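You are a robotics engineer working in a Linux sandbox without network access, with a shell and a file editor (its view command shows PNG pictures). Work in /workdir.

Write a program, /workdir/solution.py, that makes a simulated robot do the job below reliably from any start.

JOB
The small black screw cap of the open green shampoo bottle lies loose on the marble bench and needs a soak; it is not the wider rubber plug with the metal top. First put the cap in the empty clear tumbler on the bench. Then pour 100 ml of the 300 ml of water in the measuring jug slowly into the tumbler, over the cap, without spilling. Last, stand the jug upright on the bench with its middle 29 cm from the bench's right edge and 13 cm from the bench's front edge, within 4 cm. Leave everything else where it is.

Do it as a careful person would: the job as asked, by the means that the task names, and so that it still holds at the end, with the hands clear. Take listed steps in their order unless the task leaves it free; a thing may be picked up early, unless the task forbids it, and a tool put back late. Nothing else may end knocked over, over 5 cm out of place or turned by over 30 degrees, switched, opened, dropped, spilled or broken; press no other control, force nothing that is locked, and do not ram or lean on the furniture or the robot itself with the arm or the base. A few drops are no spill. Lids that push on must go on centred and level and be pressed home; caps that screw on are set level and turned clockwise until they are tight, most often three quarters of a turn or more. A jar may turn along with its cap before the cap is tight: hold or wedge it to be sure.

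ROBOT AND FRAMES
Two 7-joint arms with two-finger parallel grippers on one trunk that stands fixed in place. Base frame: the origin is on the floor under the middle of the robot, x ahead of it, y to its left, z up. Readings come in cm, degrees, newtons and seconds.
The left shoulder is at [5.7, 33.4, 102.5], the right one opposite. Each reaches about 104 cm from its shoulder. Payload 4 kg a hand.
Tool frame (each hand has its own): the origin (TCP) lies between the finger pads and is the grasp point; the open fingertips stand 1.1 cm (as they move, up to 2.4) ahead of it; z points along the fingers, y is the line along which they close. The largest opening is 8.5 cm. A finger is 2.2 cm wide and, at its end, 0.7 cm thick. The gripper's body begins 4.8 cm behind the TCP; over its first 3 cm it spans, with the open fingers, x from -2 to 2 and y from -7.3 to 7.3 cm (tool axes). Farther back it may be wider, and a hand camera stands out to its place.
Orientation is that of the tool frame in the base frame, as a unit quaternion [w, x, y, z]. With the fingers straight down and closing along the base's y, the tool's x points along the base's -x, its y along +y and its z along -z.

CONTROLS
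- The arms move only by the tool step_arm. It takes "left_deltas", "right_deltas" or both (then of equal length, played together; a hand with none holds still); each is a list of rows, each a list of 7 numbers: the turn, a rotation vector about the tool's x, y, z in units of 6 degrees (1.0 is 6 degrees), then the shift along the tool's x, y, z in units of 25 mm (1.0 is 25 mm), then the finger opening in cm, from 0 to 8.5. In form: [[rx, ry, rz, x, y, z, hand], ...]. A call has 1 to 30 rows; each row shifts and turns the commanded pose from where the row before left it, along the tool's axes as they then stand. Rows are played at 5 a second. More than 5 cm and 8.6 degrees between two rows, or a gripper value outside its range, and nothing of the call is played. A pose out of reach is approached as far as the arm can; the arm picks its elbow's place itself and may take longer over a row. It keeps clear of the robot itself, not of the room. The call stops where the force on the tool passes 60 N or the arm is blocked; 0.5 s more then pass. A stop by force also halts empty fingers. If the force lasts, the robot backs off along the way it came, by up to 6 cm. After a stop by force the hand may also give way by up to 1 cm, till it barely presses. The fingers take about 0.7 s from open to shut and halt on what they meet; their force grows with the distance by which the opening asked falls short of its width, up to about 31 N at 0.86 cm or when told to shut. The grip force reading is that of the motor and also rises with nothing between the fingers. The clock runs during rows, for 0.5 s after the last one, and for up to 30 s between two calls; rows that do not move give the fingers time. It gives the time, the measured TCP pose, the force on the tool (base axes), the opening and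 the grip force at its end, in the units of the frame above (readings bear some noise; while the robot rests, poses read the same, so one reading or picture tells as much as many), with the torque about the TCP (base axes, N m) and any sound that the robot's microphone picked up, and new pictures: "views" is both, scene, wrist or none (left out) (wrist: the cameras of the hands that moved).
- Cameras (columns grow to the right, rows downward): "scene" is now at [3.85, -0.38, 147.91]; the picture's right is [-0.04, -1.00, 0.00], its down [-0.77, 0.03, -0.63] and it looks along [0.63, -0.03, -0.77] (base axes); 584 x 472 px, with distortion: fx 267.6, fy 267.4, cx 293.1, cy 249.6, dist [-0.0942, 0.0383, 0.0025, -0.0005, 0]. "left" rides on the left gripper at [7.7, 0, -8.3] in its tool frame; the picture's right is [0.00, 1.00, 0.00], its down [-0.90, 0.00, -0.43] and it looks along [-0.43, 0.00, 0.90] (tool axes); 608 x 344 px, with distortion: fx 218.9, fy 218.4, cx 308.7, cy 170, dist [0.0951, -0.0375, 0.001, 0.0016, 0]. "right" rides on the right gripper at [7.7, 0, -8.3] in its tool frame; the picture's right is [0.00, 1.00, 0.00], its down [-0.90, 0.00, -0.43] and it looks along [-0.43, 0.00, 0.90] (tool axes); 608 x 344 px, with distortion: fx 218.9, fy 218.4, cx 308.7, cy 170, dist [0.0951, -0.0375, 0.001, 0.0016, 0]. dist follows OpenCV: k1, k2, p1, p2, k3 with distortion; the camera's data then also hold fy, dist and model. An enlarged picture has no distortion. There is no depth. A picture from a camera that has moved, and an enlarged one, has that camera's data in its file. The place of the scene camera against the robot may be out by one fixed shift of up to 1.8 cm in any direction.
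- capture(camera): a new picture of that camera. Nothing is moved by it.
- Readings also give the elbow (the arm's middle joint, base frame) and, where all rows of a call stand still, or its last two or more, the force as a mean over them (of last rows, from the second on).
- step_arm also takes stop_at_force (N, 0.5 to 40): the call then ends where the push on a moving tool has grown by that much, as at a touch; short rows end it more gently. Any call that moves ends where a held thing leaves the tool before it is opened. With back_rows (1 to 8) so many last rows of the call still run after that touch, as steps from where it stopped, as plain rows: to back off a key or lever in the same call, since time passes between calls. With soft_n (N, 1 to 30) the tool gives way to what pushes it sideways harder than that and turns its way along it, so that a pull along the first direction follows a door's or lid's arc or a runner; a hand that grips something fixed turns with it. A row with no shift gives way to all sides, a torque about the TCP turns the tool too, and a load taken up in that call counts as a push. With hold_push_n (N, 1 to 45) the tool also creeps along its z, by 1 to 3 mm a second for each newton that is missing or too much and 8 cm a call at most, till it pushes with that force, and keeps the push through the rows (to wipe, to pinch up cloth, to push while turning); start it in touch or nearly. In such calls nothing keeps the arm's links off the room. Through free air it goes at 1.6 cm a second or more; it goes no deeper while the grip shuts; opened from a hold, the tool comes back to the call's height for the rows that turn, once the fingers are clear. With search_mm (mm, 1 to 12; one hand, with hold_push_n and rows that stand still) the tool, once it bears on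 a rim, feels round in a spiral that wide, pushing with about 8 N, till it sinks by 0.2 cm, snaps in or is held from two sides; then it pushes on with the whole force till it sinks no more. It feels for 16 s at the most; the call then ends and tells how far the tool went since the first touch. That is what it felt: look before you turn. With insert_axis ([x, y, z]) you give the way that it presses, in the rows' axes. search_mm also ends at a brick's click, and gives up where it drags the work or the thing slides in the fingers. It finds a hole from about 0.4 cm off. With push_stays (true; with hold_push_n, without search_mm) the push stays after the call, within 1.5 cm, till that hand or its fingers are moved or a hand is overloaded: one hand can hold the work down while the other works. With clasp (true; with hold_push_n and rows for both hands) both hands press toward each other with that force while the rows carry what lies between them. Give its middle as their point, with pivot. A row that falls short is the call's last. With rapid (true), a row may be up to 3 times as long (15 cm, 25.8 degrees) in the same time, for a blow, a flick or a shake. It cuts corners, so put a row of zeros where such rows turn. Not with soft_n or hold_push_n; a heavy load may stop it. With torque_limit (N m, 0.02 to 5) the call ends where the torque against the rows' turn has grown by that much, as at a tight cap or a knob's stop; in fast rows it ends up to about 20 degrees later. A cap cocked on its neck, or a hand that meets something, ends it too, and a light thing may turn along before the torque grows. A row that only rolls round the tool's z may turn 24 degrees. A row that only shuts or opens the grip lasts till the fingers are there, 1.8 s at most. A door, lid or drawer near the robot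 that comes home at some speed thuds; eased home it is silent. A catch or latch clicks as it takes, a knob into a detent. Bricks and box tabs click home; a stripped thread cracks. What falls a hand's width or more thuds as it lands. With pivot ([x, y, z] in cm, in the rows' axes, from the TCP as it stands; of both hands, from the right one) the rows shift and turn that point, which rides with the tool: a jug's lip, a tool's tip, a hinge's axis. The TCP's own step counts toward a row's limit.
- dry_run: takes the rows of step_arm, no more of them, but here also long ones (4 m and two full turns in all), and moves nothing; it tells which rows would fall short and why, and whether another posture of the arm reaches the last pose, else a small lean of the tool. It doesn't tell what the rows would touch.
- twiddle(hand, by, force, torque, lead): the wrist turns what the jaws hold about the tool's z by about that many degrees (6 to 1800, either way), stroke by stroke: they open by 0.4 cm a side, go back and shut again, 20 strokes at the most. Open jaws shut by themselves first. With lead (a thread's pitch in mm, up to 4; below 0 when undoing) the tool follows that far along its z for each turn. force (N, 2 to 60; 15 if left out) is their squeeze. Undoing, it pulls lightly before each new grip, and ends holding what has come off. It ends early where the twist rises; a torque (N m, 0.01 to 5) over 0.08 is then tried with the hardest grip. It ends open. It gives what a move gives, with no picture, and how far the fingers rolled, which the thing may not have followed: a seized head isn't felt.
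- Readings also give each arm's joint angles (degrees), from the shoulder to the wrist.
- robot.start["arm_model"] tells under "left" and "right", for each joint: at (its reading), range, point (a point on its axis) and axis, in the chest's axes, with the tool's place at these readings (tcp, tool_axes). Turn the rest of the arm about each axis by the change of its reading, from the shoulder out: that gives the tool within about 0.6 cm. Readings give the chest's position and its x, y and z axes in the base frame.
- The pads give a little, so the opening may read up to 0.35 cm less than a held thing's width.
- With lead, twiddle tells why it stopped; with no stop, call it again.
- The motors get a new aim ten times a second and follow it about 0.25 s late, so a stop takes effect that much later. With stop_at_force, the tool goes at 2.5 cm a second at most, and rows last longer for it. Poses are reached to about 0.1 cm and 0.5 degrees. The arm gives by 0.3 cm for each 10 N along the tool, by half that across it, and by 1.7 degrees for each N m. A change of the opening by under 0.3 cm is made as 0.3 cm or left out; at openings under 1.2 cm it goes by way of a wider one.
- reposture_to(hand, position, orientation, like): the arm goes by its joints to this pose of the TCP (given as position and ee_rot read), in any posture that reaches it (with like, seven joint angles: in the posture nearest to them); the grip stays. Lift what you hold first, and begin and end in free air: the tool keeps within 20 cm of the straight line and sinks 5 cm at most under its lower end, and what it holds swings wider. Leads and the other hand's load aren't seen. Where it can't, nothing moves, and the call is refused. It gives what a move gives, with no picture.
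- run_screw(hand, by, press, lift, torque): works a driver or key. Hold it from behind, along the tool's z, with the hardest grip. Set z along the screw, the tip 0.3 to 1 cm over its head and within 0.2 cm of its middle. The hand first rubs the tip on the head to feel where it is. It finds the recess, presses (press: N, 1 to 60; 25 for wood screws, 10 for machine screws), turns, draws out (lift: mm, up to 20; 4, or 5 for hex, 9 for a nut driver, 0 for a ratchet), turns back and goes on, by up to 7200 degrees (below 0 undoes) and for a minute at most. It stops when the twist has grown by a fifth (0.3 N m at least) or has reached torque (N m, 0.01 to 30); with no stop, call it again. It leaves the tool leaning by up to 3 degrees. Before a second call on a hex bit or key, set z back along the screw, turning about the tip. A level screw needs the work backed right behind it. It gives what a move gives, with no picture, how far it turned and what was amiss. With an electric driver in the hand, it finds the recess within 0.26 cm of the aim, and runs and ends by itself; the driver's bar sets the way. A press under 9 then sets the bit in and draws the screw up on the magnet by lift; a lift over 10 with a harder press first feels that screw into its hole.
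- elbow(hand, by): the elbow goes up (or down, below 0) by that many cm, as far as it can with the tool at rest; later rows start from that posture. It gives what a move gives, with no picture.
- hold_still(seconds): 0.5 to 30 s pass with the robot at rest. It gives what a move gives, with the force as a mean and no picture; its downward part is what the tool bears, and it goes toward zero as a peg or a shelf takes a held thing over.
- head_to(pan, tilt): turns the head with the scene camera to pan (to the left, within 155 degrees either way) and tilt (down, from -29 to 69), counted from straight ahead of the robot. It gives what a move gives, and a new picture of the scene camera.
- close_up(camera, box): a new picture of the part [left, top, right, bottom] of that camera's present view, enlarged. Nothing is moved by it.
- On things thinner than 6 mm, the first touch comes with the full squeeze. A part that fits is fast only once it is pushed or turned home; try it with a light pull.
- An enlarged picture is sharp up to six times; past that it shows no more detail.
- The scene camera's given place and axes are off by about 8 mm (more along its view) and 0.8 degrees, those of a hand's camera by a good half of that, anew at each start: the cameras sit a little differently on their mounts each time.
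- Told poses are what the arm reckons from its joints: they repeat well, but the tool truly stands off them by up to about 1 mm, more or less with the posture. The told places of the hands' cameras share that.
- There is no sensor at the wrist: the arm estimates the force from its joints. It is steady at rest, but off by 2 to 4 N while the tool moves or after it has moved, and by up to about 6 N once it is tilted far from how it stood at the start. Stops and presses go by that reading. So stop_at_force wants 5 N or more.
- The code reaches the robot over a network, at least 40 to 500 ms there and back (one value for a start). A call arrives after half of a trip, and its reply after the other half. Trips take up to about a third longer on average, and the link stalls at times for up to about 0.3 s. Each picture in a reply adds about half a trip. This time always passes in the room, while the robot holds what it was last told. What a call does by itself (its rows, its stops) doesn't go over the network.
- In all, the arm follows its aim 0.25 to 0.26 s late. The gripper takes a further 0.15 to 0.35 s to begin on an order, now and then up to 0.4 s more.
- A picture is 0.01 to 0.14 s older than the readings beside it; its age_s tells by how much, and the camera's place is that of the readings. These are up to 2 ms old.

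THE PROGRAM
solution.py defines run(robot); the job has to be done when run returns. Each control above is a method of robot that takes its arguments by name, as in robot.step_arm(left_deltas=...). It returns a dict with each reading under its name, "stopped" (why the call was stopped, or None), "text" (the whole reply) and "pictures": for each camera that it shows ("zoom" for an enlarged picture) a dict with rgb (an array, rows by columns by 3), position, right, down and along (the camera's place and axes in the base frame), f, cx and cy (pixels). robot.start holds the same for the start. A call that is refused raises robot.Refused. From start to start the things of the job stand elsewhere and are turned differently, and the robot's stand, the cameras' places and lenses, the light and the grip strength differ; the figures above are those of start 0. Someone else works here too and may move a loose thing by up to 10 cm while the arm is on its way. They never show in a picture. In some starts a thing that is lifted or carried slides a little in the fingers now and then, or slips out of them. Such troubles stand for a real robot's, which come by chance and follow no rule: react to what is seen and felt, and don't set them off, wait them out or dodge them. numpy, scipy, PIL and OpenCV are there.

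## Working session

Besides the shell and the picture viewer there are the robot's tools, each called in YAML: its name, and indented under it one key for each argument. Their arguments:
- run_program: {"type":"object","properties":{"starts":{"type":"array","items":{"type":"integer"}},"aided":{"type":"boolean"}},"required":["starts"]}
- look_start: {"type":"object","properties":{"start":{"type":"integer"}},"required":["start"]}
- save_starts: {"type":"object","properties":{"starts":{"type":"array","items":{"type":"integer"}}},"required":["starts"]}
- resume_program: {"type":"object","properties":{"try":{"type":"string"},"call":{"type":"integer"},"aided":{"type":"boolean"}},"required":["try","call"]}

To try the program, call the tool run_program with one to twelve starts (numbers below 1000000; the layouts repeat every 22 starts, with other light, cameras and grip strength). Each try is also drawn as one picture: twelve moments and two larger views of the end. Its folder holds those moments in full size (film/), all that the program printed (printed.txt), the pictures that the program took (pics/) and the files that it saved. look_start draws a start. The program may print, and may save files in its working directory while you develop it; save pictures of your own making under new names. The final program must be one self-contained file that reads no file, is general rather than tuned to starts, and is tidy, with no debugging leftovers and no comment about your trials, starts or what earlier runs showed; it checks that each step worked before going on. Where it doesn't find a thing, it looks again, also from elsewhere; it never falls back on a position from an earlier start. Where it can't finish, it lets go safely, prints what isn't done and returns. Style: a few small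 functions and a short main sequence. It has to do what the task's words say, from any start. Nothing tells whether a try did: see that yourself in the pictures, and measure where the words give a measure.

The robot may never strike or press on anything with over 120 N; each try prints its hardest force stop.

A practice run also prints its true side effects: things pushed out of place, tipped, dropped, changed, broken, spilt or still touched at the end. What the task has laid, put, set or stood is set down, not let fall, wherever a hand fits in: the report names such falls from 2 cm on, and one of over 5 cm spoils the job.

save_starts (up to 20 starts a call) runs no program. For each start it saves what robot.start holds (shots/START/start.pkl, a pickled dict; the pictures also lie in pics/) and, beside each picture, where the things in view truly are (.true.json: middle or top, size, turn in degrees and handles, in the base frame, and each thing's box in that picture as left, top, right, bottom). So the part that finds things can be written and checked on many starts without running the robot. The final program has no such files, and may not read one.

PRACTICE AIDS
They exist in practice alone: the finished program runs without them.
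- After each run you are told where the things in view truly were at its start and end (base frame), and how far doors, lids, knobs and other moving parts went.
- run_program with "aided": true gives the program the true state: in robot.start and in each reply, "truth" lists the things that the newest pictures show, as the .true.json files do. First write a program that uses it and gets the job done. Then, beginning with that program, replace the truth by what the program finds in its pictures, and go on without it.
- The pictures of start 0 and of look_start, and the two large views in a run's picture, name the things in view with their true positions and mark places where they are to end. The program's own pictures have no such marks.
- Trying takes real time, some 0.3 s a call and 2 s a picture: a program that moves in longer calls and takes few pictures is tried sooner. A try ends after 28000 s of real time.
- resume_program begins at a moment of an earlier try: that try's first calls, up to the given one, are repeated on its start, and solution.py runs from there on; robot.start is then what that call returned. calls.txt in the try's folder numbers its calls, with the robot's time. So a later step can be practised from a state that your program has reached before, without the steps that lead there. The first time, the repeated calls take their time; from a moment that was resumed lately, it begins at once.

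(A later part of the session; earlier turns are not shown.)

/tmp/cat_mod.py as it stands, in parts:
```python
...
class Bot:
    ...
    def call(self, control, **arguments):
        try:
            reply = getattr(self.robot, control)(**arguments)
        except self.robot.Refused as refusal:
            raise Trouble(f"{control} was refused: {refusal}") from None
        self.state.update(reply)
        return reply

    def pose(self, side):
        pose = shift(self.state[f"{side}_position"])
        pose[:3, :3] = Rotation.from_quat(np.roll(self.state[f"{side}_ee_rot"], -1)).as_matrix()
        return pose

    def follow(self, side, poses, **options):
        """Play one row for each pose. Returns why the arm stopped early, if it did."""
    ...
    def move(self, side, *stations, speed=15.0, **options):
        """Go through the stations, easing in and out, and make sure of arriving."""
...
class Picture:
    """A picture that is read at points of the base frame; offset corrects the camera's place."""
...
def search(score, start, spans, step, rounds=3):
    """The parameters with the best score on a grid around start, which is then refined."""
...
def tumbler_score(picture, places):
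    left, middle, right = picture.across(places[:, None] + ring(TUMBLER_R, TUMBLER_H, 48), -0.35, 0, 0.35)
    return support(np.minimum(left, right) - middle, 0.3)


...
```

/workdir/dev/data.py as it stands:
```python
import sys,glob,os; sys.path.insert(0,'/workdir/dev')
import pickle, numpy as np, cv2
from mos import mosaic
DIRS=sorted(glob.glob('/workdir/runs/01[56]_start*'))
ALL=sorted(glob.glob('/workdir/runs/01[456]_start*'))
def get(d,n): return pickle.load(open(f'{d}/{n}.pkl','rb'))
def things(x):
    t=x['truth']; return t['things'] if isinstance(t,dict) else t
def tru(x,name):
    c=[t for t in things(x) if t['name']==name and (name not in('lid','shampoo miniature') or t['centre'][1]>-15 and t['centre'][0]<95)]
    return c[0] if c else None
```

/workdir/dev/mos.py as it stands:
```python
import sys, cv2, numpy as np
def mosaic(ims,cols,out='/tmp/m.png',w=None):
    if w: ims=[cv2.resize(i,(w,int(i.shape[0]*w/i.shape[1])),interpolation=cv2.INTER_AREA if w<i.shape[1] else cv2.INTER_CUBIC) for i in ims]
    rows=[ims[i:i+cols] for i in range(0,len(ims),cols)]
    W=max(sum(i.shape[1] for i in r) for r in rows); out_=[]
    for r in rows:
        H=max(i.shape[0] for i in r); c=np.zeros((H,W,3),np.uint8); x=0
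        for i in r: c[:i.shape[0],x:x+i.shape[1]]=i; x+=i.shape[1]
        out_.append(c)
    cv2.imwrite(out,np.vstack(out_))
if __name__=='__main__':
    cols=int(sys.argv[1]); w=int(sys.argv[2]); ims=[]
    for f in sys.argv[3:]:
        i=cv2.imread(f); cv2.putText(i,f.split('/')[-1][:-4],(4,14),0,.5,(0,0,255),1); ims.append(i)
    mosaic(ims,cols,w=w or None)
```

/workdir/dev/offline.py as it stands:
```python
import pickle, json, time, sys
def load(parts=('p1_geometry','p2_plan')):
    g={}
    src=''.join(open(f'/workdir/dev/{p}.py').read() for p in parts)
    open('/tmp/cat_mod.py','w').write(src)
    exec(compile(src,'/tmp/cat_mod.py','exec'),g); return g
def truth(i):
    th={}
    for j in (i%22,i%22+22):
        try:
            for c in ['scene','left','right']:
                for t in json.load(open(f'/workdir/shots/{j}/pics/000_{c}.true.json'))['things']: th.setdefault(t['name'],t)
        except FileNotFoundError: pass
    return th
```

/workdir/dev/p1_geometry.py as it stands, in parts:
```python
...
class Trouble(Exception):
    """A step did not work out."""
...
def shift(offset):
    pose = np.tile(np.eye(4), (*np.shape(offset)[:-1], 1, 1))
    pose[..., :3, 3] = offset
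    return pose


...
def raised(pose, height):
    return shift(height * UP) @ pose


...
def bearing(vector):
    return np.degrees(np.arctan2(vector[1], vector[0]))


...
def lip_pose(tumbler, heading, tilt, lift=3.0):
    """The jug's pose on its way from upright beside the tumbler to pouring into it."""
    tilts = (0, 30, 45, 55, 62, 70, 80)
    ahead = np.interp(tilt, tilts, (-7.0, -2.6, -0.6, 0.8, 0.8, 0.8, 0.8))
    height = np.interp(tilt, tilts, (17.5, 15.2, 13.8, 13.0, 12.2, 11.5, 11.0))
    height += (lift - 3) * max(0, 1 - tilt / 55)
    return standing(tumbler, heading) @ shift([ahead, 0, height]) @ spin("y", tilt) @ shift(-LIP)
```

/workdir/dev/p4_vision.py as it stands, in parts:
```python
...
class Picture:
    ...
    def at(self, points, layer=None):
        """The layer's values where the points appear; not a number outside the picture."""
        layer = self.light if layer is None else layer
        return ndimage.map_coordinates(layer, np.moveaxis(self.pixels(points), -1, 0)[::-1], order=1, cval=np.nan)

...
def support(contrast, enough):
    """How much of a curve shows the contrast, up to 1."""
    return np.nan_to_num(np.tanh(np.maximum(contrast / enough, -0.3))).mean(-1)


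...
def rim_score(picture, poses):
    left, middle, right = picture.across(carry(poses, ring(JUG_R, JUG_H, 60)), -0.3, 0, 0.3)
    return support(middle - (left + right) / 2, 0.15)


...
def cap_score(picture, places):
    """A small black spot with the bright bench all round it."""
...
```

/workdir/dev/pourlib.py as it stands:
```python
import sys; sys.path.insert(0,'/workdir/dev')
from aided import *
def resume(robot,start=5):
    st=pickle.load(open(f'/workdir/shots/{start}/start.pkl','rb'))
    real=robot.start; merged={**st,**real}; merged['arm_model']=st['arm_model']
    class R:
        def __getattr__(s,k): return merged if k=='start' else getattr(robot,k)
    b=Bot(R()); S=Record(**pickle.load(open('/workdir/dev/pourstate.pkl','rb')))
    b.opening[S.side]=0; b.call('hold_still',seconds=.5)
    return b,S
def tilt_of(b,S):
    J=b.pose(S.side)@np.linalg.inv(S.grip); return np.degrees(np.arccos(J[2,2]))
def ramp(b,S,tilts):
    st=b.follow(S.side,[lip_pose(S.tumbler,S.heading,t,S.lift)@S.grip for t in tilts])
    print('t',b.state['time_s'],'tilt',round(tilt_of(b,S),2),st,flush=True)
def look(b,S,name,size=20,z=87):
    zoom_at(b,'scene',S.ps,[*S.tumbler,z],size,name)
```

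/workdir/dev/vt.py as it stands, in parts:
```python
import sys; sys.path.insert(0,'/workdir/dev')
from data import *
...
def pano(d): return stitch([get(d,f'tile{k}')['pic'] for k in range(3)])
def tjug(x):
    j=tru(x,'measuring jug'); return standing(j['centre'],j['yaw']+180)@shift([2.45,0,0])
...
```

View /tmp/m.png

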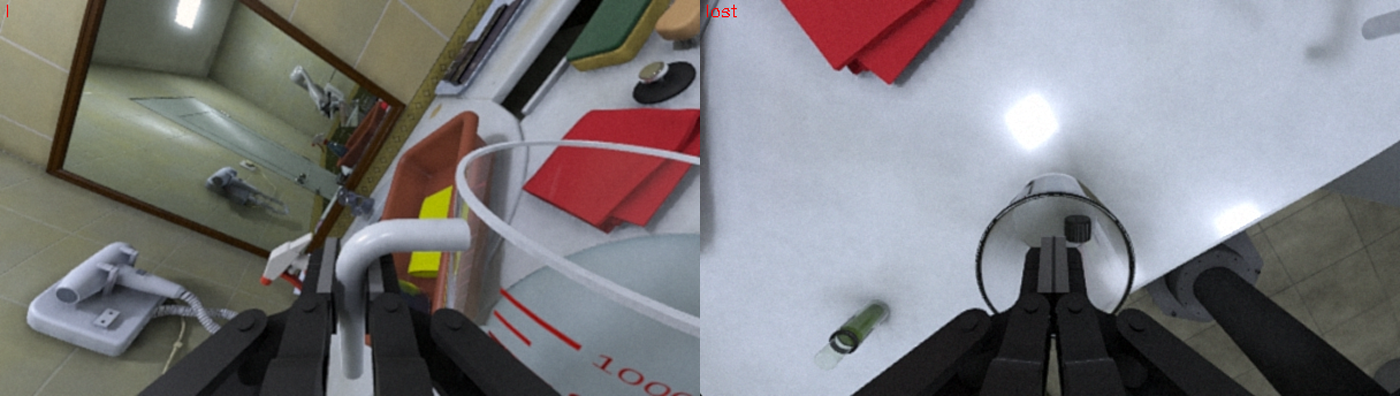

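```bash
cd /workdir; cat > /tmp/t2.py <<'E'
import sys; sys.path.insert(0,'/workdir/dev')
from vt import *
L=[('runs/013_start5',f'p{k}') for k in range(6)]+[('runs/011_start14',n) for n in('s64','s66','s68')]+[(ALL[k],'tumz') for k in(0,1,5)]
ims=[]
for d,n in L:
    x=get(d,n); P=Picture(x['pic']); t=tru(x,'tumbler') if x['truth'] else None; tt=np.array([*(t['centre'][:2] if t else (68.6,17.8)),80])
    T,_=search(lambda p:tumbler_score(P,p),tt,[5,4,0],.3); T,st=search(lambda p:tumbler_score(P,p),T,[3,1.5,3],.15)
    front=bearing(P.eye-T)
    a,z=np.meshgrid(np.radians(front+np.arange(-90,90,.6)),np.arange(6,-.5,-.025)); r=3.2+.045*z
    pts=T+np.stack([r*np.cos(a),r*np.sin(a),z],-1)
    im=np.stack([P.at(pts,P.colour[...,k]) for k in(2,1,0)],-1); im=np.nan_to_num(im-np.nanmedian(im,(0,1))); im=np.clip(im*330+150,0,255).astype(np.uint8)
    for h in range(6): cv2.line(im,(0,int((6-h)*40)),(12,int((6-h)*40)),(0,0,255))
    cv2.putText(im,n,(20,14),0,.5,(0,0,255)); ims.append(np.pad(im,((3,3),(3,3),(0,0))))
mosaic(ims,4,w=420)
E
python3 /tmp/t2.py
```

```text
(no output)
```

View /tmp/m.png

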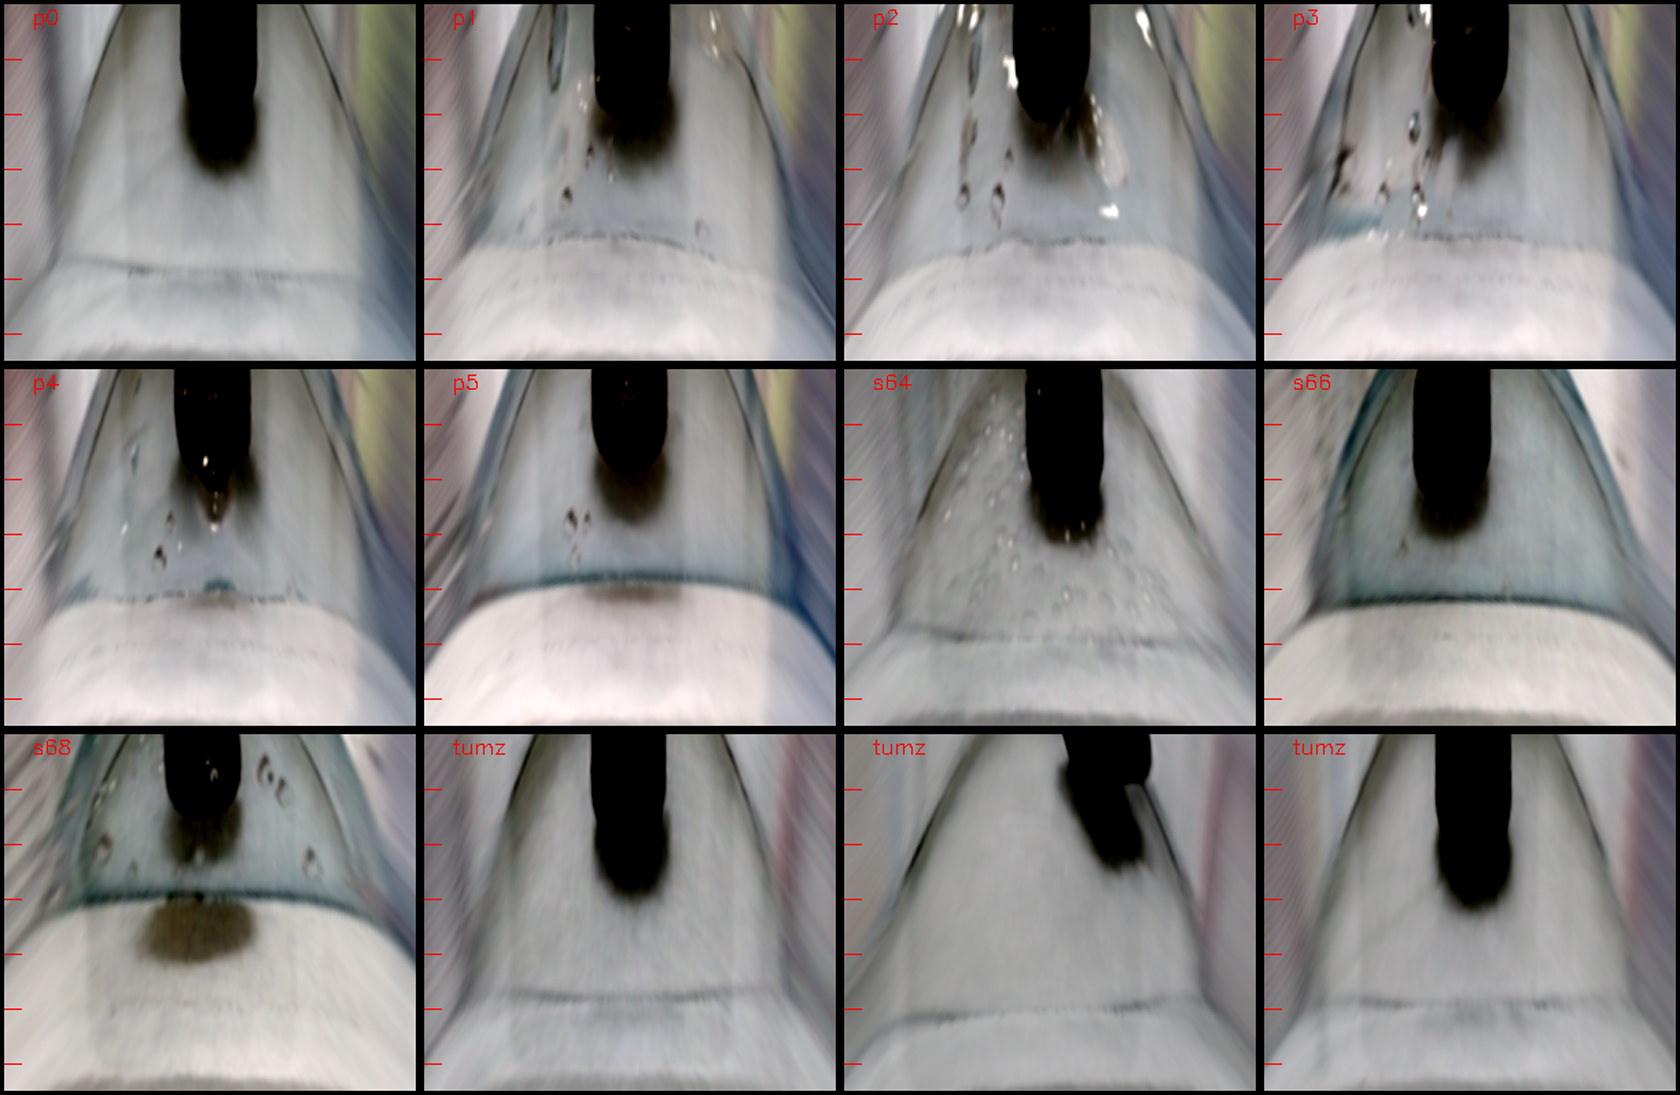

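```bash
cd /workdir; sed -i 's/(-7.0, -2.6, -0.6, 0.8, 0.8, 0.8, 0.8)/(-7.0, -2.8, -1.0, 0.0, 0.0, 0.0, 0.0)/' dev/p1_geometry.py; cat > solution.py <<'E'
import sys; sys.path.insert(0,'/workdir/dev')
from pourlib import *
def run(robot):
    b,S=resume(robot); t0=time.time()
    look(b,S,'q00',16,85)
    ramp(b,S,np.r_[np.linspace(45,60,9)[1:],np.linspace(60,66,13)[1:]]); look(b,S,'q01',16,85)
    for k,t in enumerate((67,68,69,70)):
        ramp(b,S,[t-.5,t]); look(b,S,f'q{k+2:02d}',16,85)
    ramp(b,S,[68,64,59,55,54]); look(b,S,'q06',16,85)
    b.call('hold_still',seconds=1); look(b,S,'q07',16,85)
    b.call('hold_still',seconds=2); look(b,S,'q08',30,85)
    print(time.time()-t0)
    b.call('head_to',pan=150,tilt=-20)
E
```

```text
(no output)
```

resume_program:
  try: "012_start5"
  call: 17

```text
start 5: the program ran to its end; ended at 91 s after 19 calls; force stops 0; side effects: jug tipped; jug is still touched; picture: runs/017_start5/film.png
truly, at the start (base frame, cm): lid middle [72.0, 34.0, 80.8], turned -90.0 degrees; tumbler middle [68.6, 17.8, 84.6], turned 6.0 degrees; measuring jug middle [79.6, -7.2, 87.3], turned -56.0 degrees; front strip top [72.8, 7.2, 80.0], turned -90.0 degrees; bathroom door middle [27.5, 92.1, 100.4], turned to 0.0 degrees (shut 0.0, open 88.0)
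truly, at the end (base frame, cm): tumbler middle [68.6, 17.8, 84.6], turned 6.0 degrees; measuring jug middle [76.0, 10.0, 95.7], turned -47.0 degrees; front strip top [72.8, 7.2, 80.0], turned -90.0 degrees; toilet cloth middle [92.3, 20.9, 81.2], its own corners [[87.6, 26.6, 80.3], [87.1, 25.7, 80.8], [85.5, 24.9, 81.0], [87.4, 26.6, 82.0]], 28% lying open; sponge middle [103.0, 4.5, 81.6]; bathroom door middle [27.5, 92.1, 100.4], turned to 0.0 degrees (shut 0.0, open 88.0); shampoo miniature middle [66.3, 44.8, 82.7], turned -55.0 degrees; cleaning tub middle [104.4, 39.1, 84.1], turned -47.0 degrees
truly, parts that move: bathroom door turns from 0 (shut) to 88 (open) degrees: 0 at the start, 0 to 0 on the way, 0 at the end
t 71.9 tilt 65.65 None
t 73.4 tilt 67.06 None
t 75.8 tilt 68.12 None
t 78.1 tilt 69.13 None
t 79.7 tilt 70.15 None
t 81.9 tilt 54.09 None
413.0379014015198
```

```bash
cd /workdir; tail -19 runs/017_start5/calls.txt | tr '\n' ';'; python3 dev/mos.py 3 500 runs/017_start5/q0?.png; cp /tmp/m.png /tmp/m1.png; sed -i "s#^L=.*#L=[('runs/017_start5',f'q{k:02d}') for k in range(9)]#; s/mosaic(ims,4,w=420)/mosaic(ims,5,w=300)/" /tmp/t2.py; python3 /tmp/t2.py; python3 -c "
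import cv2,numpy as np
a=cv2.imread('/tmp/m1.png');b=cv2.imread('/tmp/m.png');cv2.imwrite('/tmp/m.png',np.vstack([a,b[:,:a.shape[1]]]))"
```

```text
18 66.7 s hold_still;19 67.0 s close_up;20 71.9 s step_arm;21 72.1 s close_up;22 73.4 s step_arm;23 73.7 s close_up;24 75.8 s step_arm;25 76.1 s close_up;26 78.1 s step_arm;27 78.4 s close_up;28 79.7 s step_arm;29 80.0 s close_up;30 81.9 s step_arm;31 82.2 s close_up;32 84.1 s hold_still;33 84.4 s close_up;34 87.3 s hold_still;35 87.5 s close_up;36 90.7 s head_to;
```

View /tmp/m.png

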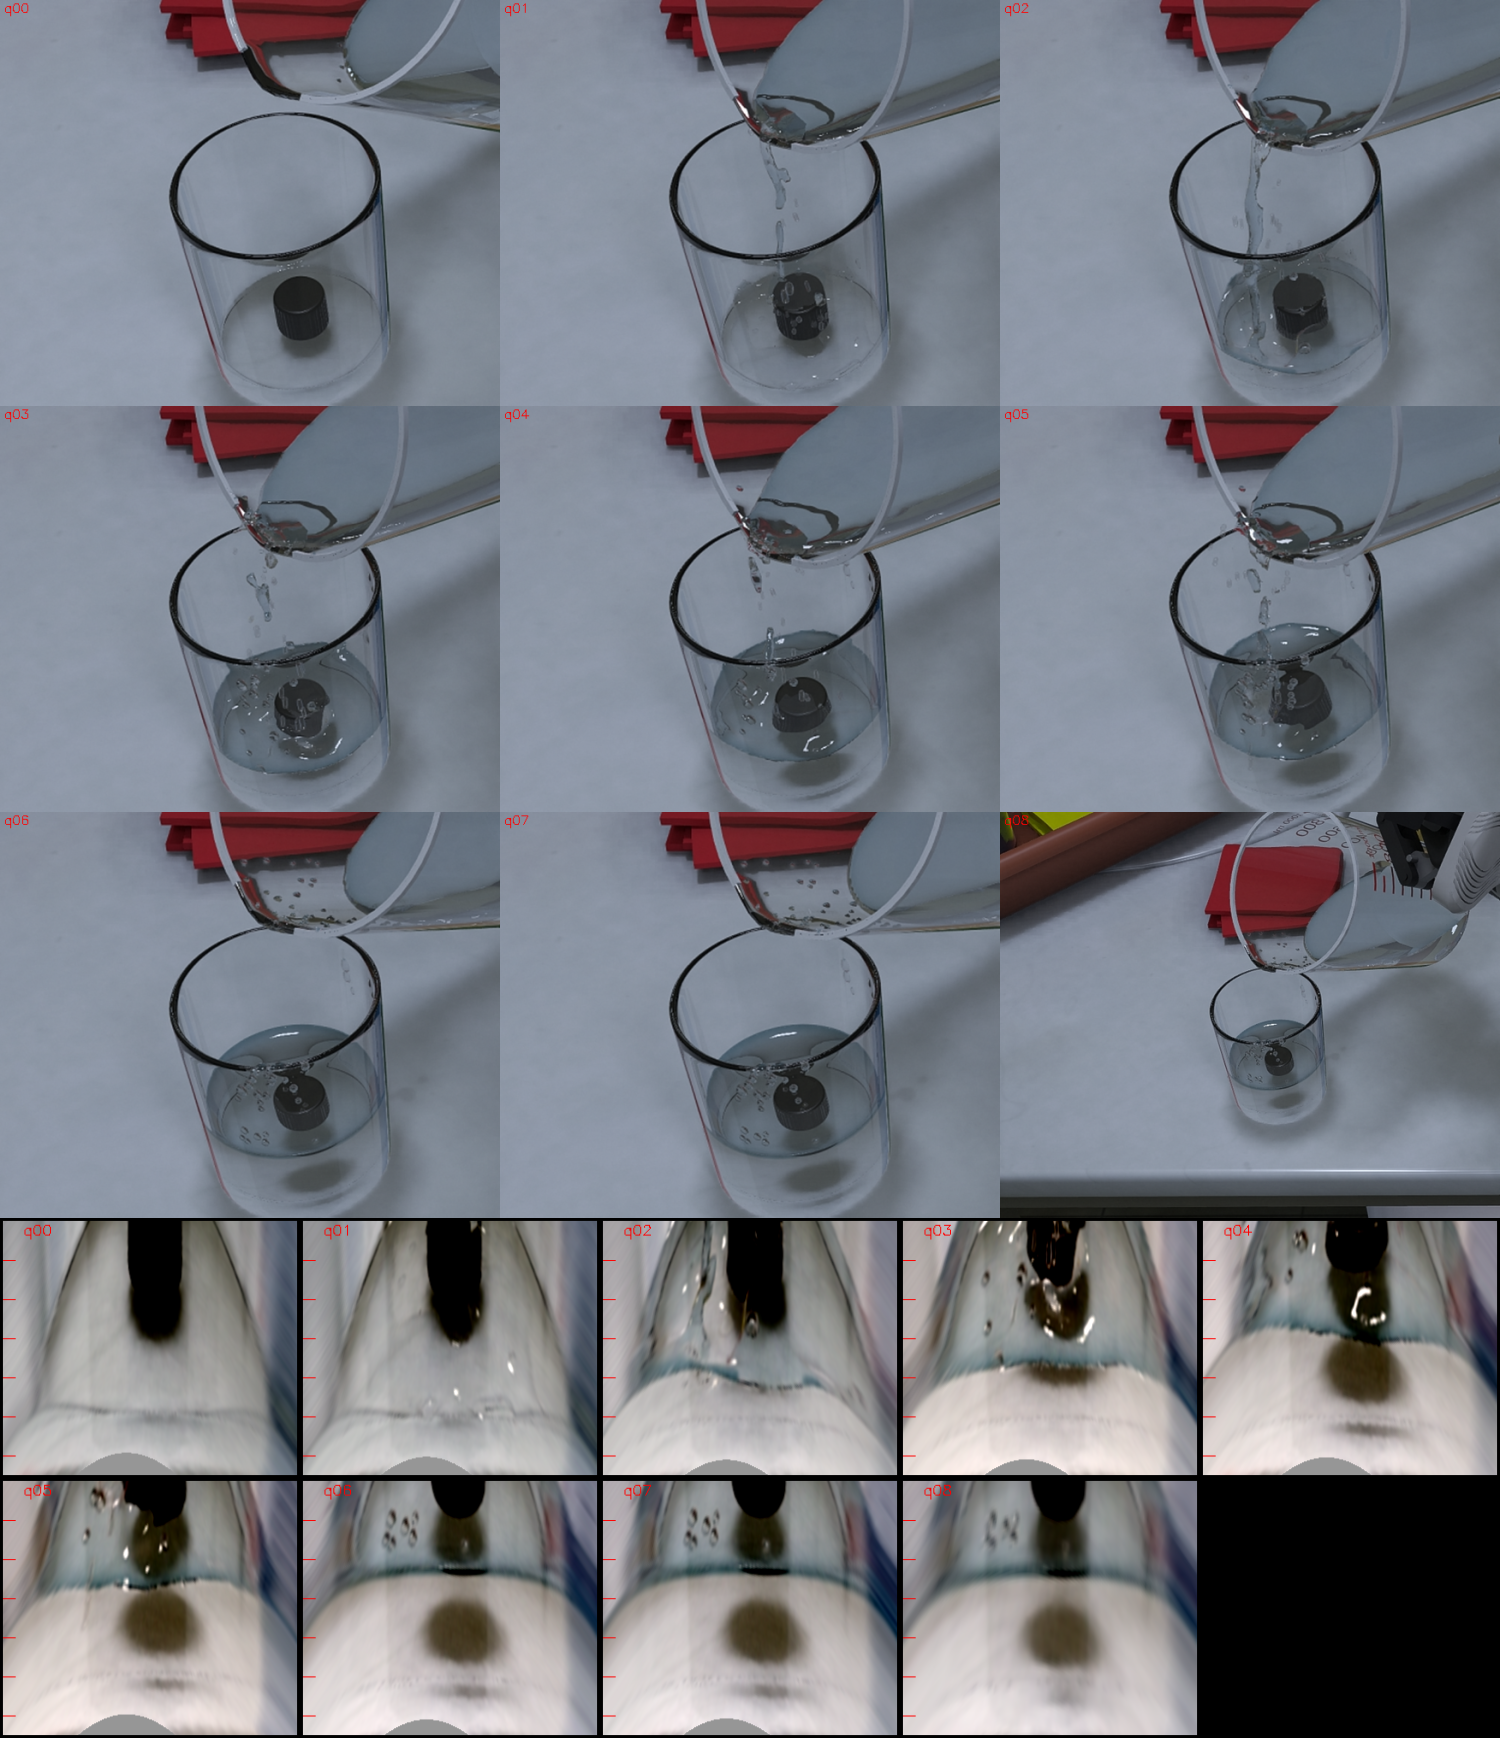

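```bash
cd /workdir; cat > solution.py <<'E'
import sys; sys.path.insert(0,'/workdir/dev')
from pourlib import *
def run(robot):
    b,S=resume(robot)
    P=lambda t: shift([0,-14,6])@lip_pose(S.tumbler,S.heading,t)@S.grip
    b.move(S.side,raised(b.pose(S.side),4),P(50),speed=14)
    b.follow(S.side,[P(t) for t in list(np.arange(55,116,5))+[115]*10])
    look(b,S,'d',45,88)
E
```

```text
(no output)
```

resume_program:
  try: "017_start5"
  call: 35

```text
start 5: the program ran to its end; ended at 98 s after 4 calls; force stops 0; side effects: jug tipped; spilled 200 ml or g; jug is still touched; something was spilt; picture: runs/018_start5/film.png
truly, at the start (base frame, cm): lid middle [72.0, 34.0, 80.8], turned -90.0 degrees; tumbler middle [68.6, 17.8, 84.6], turned 6.0 degrees; measuring jug middle [79.6, -7.2, 87.3], turned -56.0 degrees; front strip top [72.8, 7.2, 80.0], turned -90.0 degrees; bathroom door middle [27.5, 92.1, 100.4], turned to 0.0 degrees (shut 0.0, open 88.0)
truly, at the end (base frame, cm): tumbler middle [68.6, 17.8, 84.6], turned 6.0 degrees; measuring jug middle [69.9, 1.4, 107.6], turned 137.0 degrees; front strip top [72.8, 7.2, 80.0], turned -90.0 degrees; bathroom door middle [27.5, 92.1, 100.4], turned to 0.0 degrees (shut 0.0, open 88.0); basin plug middle [94.0, 11.5, 81.3], turned -90.0 degrees; toilet cloth middle [92.3, 20.9, 81.1], its own corners [[87.6, 26.6, 80.3], [87.1, 25.7, 80.8], [85.5, 24.9, 81.0], [87.4, 26.6, 82.0]], 28% lying open
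truly, parts that move: bathroom door turns from 0 (shut) to 88 (open) degrees: 0 at the start, 0 to 0 on the way, 0 at the end
```

resume_program:
  try: "012_start5"
  call: 17

```text
start 5: the program ran to its end; ended at 76 s after 4 calls; force stops 0; side effects: jug tipped; spilled 290 ml or g; jug is still touched; something was spilt; picture: runs/019_start5/film.png
truly, at the start (base frame, cm): lid middle [72.0, 34.0, 80.8], turned -90.0 degrees; tumbler middle [68.6, 17.8, 84.6], turned 6.0 degrees; measuring jug middle [79.6, -7.2, 87.3], turned -56.0 degrees; front strip top [72.8, 7.2, 80.0], turned -90.0 degrees; bathroom door middle [27.5, 92.1, 100.4], turned to 0.0 degrees (shut 0.0, open 88.0)
truly, at the end (base frame, cm): tumbler middle [68.6, 17.8, 84.6], turned 6.0 degrees; measuring jug middle [70.1, 1.6, 107.4], turned 141.0 degrees; front strip top [72.8, 7.2, 80.0], turned -90.0 degrees; bathroom door middle [27.5, 92.1, 100.4], turned to 0.0 degrees (shut 0.0, open 88.0); basin plug middle [94.0, 11.5, 81.3], turned -90.0 degrees; toilet cloth middle [92.3, 20.9, 81.1], its own corners [[87.6, 26.6, 80.3], [87.1, 25.7, 80.8], [85.5, 24.9, 81.0], [87.4, 26.6, 82.0]], 28% lying open
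truly, parts that move: bathroom door turns from 0 (shut) to 88 (open) degrees: 0 at the start, 0 to 0 on the way, 0 at the end
```

```bash
cd /workdir; cat >> dev/p4_vision.py <<'E'
def find_edge(picture, ends, across, span):
    """Where a straight edge of the bench, bright on its inner side, crosses the middle of ends."""
    line, lean = np.linspace(*ends, 40), np.linspace(-1, 1, 40)

    def score(guesses):
        points = line + (guesses[:, :1] + guesses[:, 1:] * lean)[..., None] * across
        return support(picture.at(points + 0.3 * across) - picture.at(points - 0.3 * across), 0.5)

    (along, _), quality = search(score, (0, 0), (span, 1), 0.2)
    if quality < 0.12:
        raise Trouble("an edge of the bench is not seen")
    return line.mean(0) @ across + along


def find_clutter(picture, view):
    """Points that may belong to the dark or coloured things on the bench, judged by their outlines."""
    strip = np.linspace((view.front + 3, view.right + 5, BENCH_Z), (view.front + 15, view.right + 100, BENCH_Z), 99)
    tint = picture.colour - [np.nanmedian(picture.at(strip, layer)) for layer in np.moveaxis(picture.colour, 2, 0)]
    red, green, blue = np.moveaxis(tint, 2, 0)
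    anything = (tint.mean(2) < -0.8) | (np.ptp(tint, axis=2) > 0.35)
    bottle = anything & (green - np.maximum(red, blue) > 0.05)
    tub = (red - green > 0.35) & (green - blue > 0.1)
    cells = np.array(list(product(np.arange(view.front + 1, view.front + 45), np.arange(view.right + 1, 66))))
    for place, radius in ((view.jug[:2, 3], JUG_R + 1), (view.tumbler, TUMBLER_R + 1), (view.cap, 2.7)):
        cells = cells[np.linalg.norm(cells - place, axis=1) > radius]
    points = []
    for mask, tallest in ((anything, 3.5), (bottle, 5.5), (tub, 11.5)):
        mask = ndimage.binary_opening(mask, np.ones((5, 5))).astype(float)
        columns = cells
        for height in np.arange(0.5, tallest + 0.1):
            seen = np.c_[columns, np.full(len(columns), BENCH_Z + max(1, height - 2))]
            columns = columns[picture.at(seen, mask) > 0.3]
            points.append(np.c_[columns, np.full(len(columns), BENCH_Z + height)])
    return np.vstack(points)


E
cat > /tmp/t3.py <<'E'
import sys; sys.path.insert(0,'/workdir/dev')
from vt import *
ims=[];R=[]
for i,d in enumerate(DIRS):
    x=get(d,'scene'); P=Picture(pano(d)); tt=np.array([*tru(x,'tumbler')['centre'][:2],80]); J=tjug(x); cap=np.array(tru(x,'lid')['centre'])
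    T,_=search(lambda p:tumbler_score(P,p),tt,[5,4,0],.3); T,st=search(lambda p:tumbler_score(P,p),T,[3,1.5,3],.15)
    c,s=search(lambda p:rim_score(P,shift(p)),J[:3,3],[5,4,0],.3); c,s=search(lambda p:rim_score(P,shift(p)),c,[3,1.5,3],.15)
    P.eye+=(tt-T+J[:3,3]-c)/2
    f=find_edge(P,[(66,-45,77.7),(66,-5,77.7)],np.array([1.,0,0]),14); r=find_edge(P,[(f+1,-55,80),(f+42,-55,80)],np.array([0,1.,0]),14)
    t=time.time(); C,sc=search(lambda p:cap_score(P,p),[f+17,r+56,80.85],[16,56,0],.45); t1=time.time()
    def other(p): return np.where(np.linalg.norm(p-C,axis=1)>3,cap_score(P,p),0)
    C2,sc2=search(other,[f+25,r+56,80.85],[25,56,0],.45)
    v=Record(front=f,right=r,jug=J,tumbler=tt[:2],cap=C[:2]); t2=time.time(); cl=find_clutter(P,v)
    R.append([f-(cap[0]-12),r-(cap[1]-83)]); print(d[-3:],np.array(R[-1]),'cap',C-cap,round(sc,2),'2nd',C2[:2]-[f,r],round(sc2,2),len(cl),round(t1-t,1),round(time.time()-t2,1))
    if i%3==0:
        im=np.full((50*6,130*6,3),255,np.uint8)
        for p in cl[np.argsort(cl[:,2])]: cv2.rectangle(im,(int((68-p[1])*6),int((f+48-p[0])*6),6,6),tuple(int(q) for q in cv2.applyColorMap(np.uint8([[(p[2]-80)*21]]),2)[0,0]),-1)
        for p,rr in((tt,3.9),(J[:3,3],5.7),(cap,1)): cv2.circle(im,(int((68-p[1])*6),int((f+48-p[0])*6)),int(rr*6),(0,0,0))
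        ims+=[im,cv2.resize(pano(d)['rgb'][...,::-1],(780,300))]
print(np.mean(R,0),np.std(R,0)); mosaic(ims[:10],2)
E
python3 /tmp/t3.py
```

```text
Still running in the background as job /tmp/bash_jobs.1000/c60e2e764900 (pid 3272).
```

View /tmp/m.png

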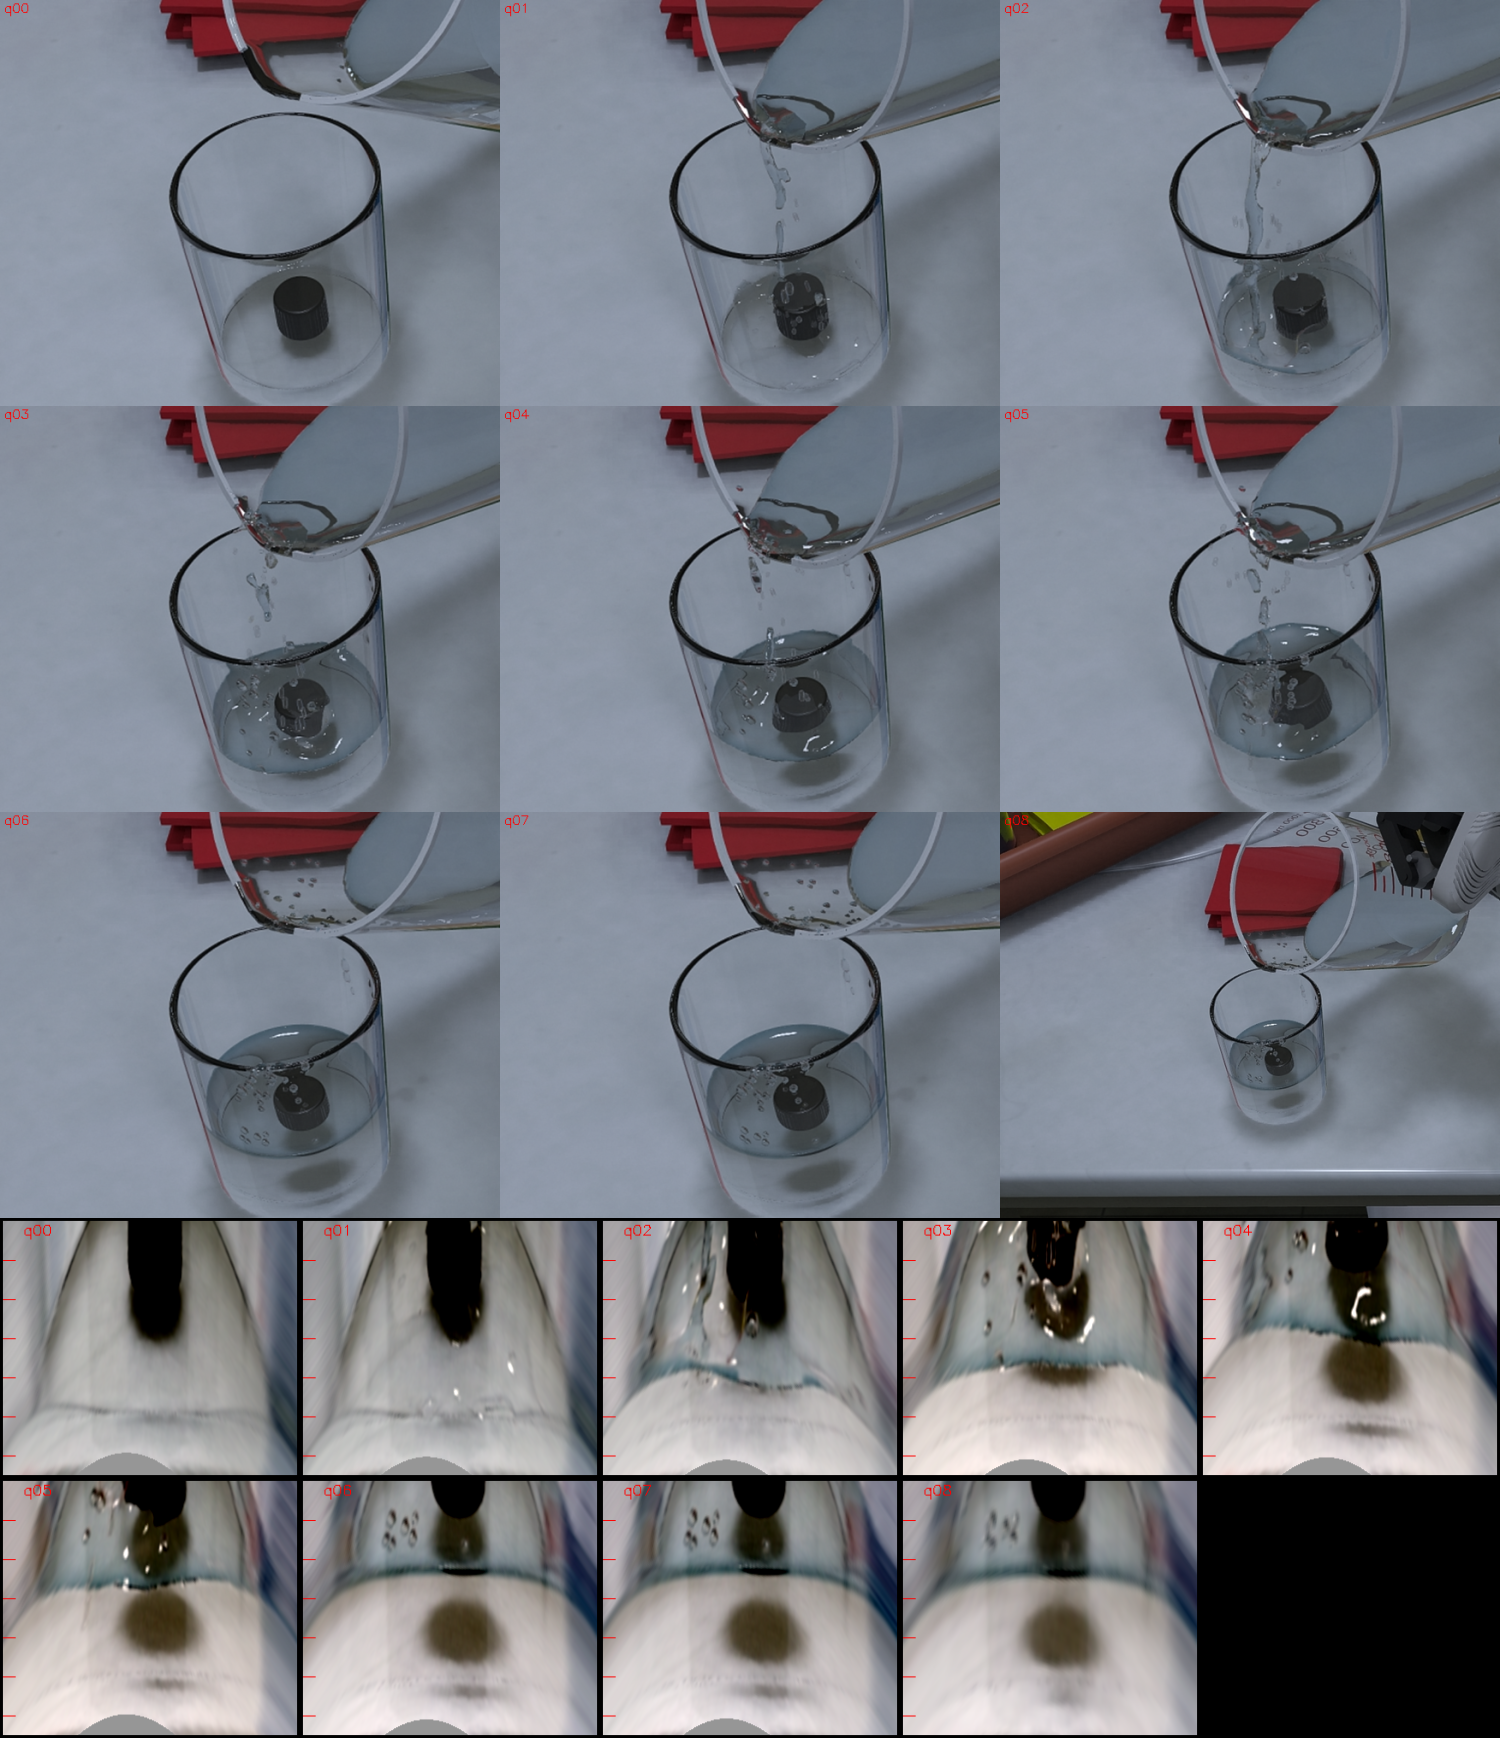

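```bash
J=/tmp/bash_jobs.1000/c60e2e764900; cat $J/rc $J/stdout $J/stderr 2>&1 | tail -50; ps aux | grep t3.py | head; cat /tmp/t3.py
```

```text
cat: /tmp/bash_jobs.1000/c60e2e764900/rc: No such file or directory
agent     3401  0.0  0.0   4320  2636 ?        S    12:11   0:00 grep t3.py
import sys; sys.path.insert(0,'/workdir/dev')
from vt import *
ims=[];R=[]
for i,d in enumerate(DIRS):
    x=get(d,'scene'); P=Picture(pano(d)); tt=np.array([*tru(x,'tumbler')['centre'][:2],80]); J=tjug(x); cap=np.array(tru(x,'lid')['centre'])
    T,_=search(lambda p:tumbler_score(P,p),tt,[5,4,0],.3); T,st=search(lambda p:tumbler_score(P,p),T,[3,1.5,3],.15)
    c,s=search(lambda p:rim_score(P,shift(p)),J[:3,3],[5,4,0],.3); c,s=search(lambda p:rim_score(P,shift(p)),c,[3,1.5,3],.15)
    P.eye+=(tt-T+J[:3,3]-c)/2
    f=find_edge(P,[(66,-45,77.7),(66,-5,77.7)],np.array([1.,0,0]),14); r=find_edge(P,[(f+1,-55,80),(f+42,-55,80)],np.array([0,1.,0]),14)
    t=time.time(); C,sc=search(lambda p:cap_score(P,p),[f+17,r+56,80.85],[16,56,0],.45); t1=time.time()
    def other(p): return np.where(np.linalg.norm(p-C,axis=1)>3,cap_score(P,p),0)
    C2,sc2=search(other,[f+25,r+56,80.85],[25,56,0],.45)
    v=Record(front=f,right=r,jug=J,tumbler=tt[:2],cap=C[:2]); t2=time.time(); cl=find_clutter(P,v)
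    R.append([f-(cap[0]-12),r-(cap[1]-83)]); print(d[-3:],np.array(R[-1]),'cap',C-cap,round(sc,2),'2nd',C2[:2]-[f,r],round(sc2,2),len(cl),round(t1-t,1),round(time.time()-t2,1))
    if i%3==0:
        im=np.full((50*6,130*6,3),255,np.uint8)
        for p in cl[np.argsort(cl[:,2])]: cv2.rectangle(im,(int((68-p[1])*6),int((f+48-p[0])*6),6,6),tuple(int(q) for q in cv2.applyColorMap(np.uint8([[(p[2]-80)*21]]),2)[0,0]),-1)
        for p,rr in((tt,3.9),(J[:3,3],5.7),(cap,1)): cv2.circle(im,(int((68-p[1])*6),int((f+48-p[0])*6)),int(rr*6),(0,0,0))
        ims+=[im,cv2.resize(pano(d)['rgb'][...,::-1],(780,300))]
print(np.mean(R,0),np.std(R,0)); mosaic(ims[:10],2)
```

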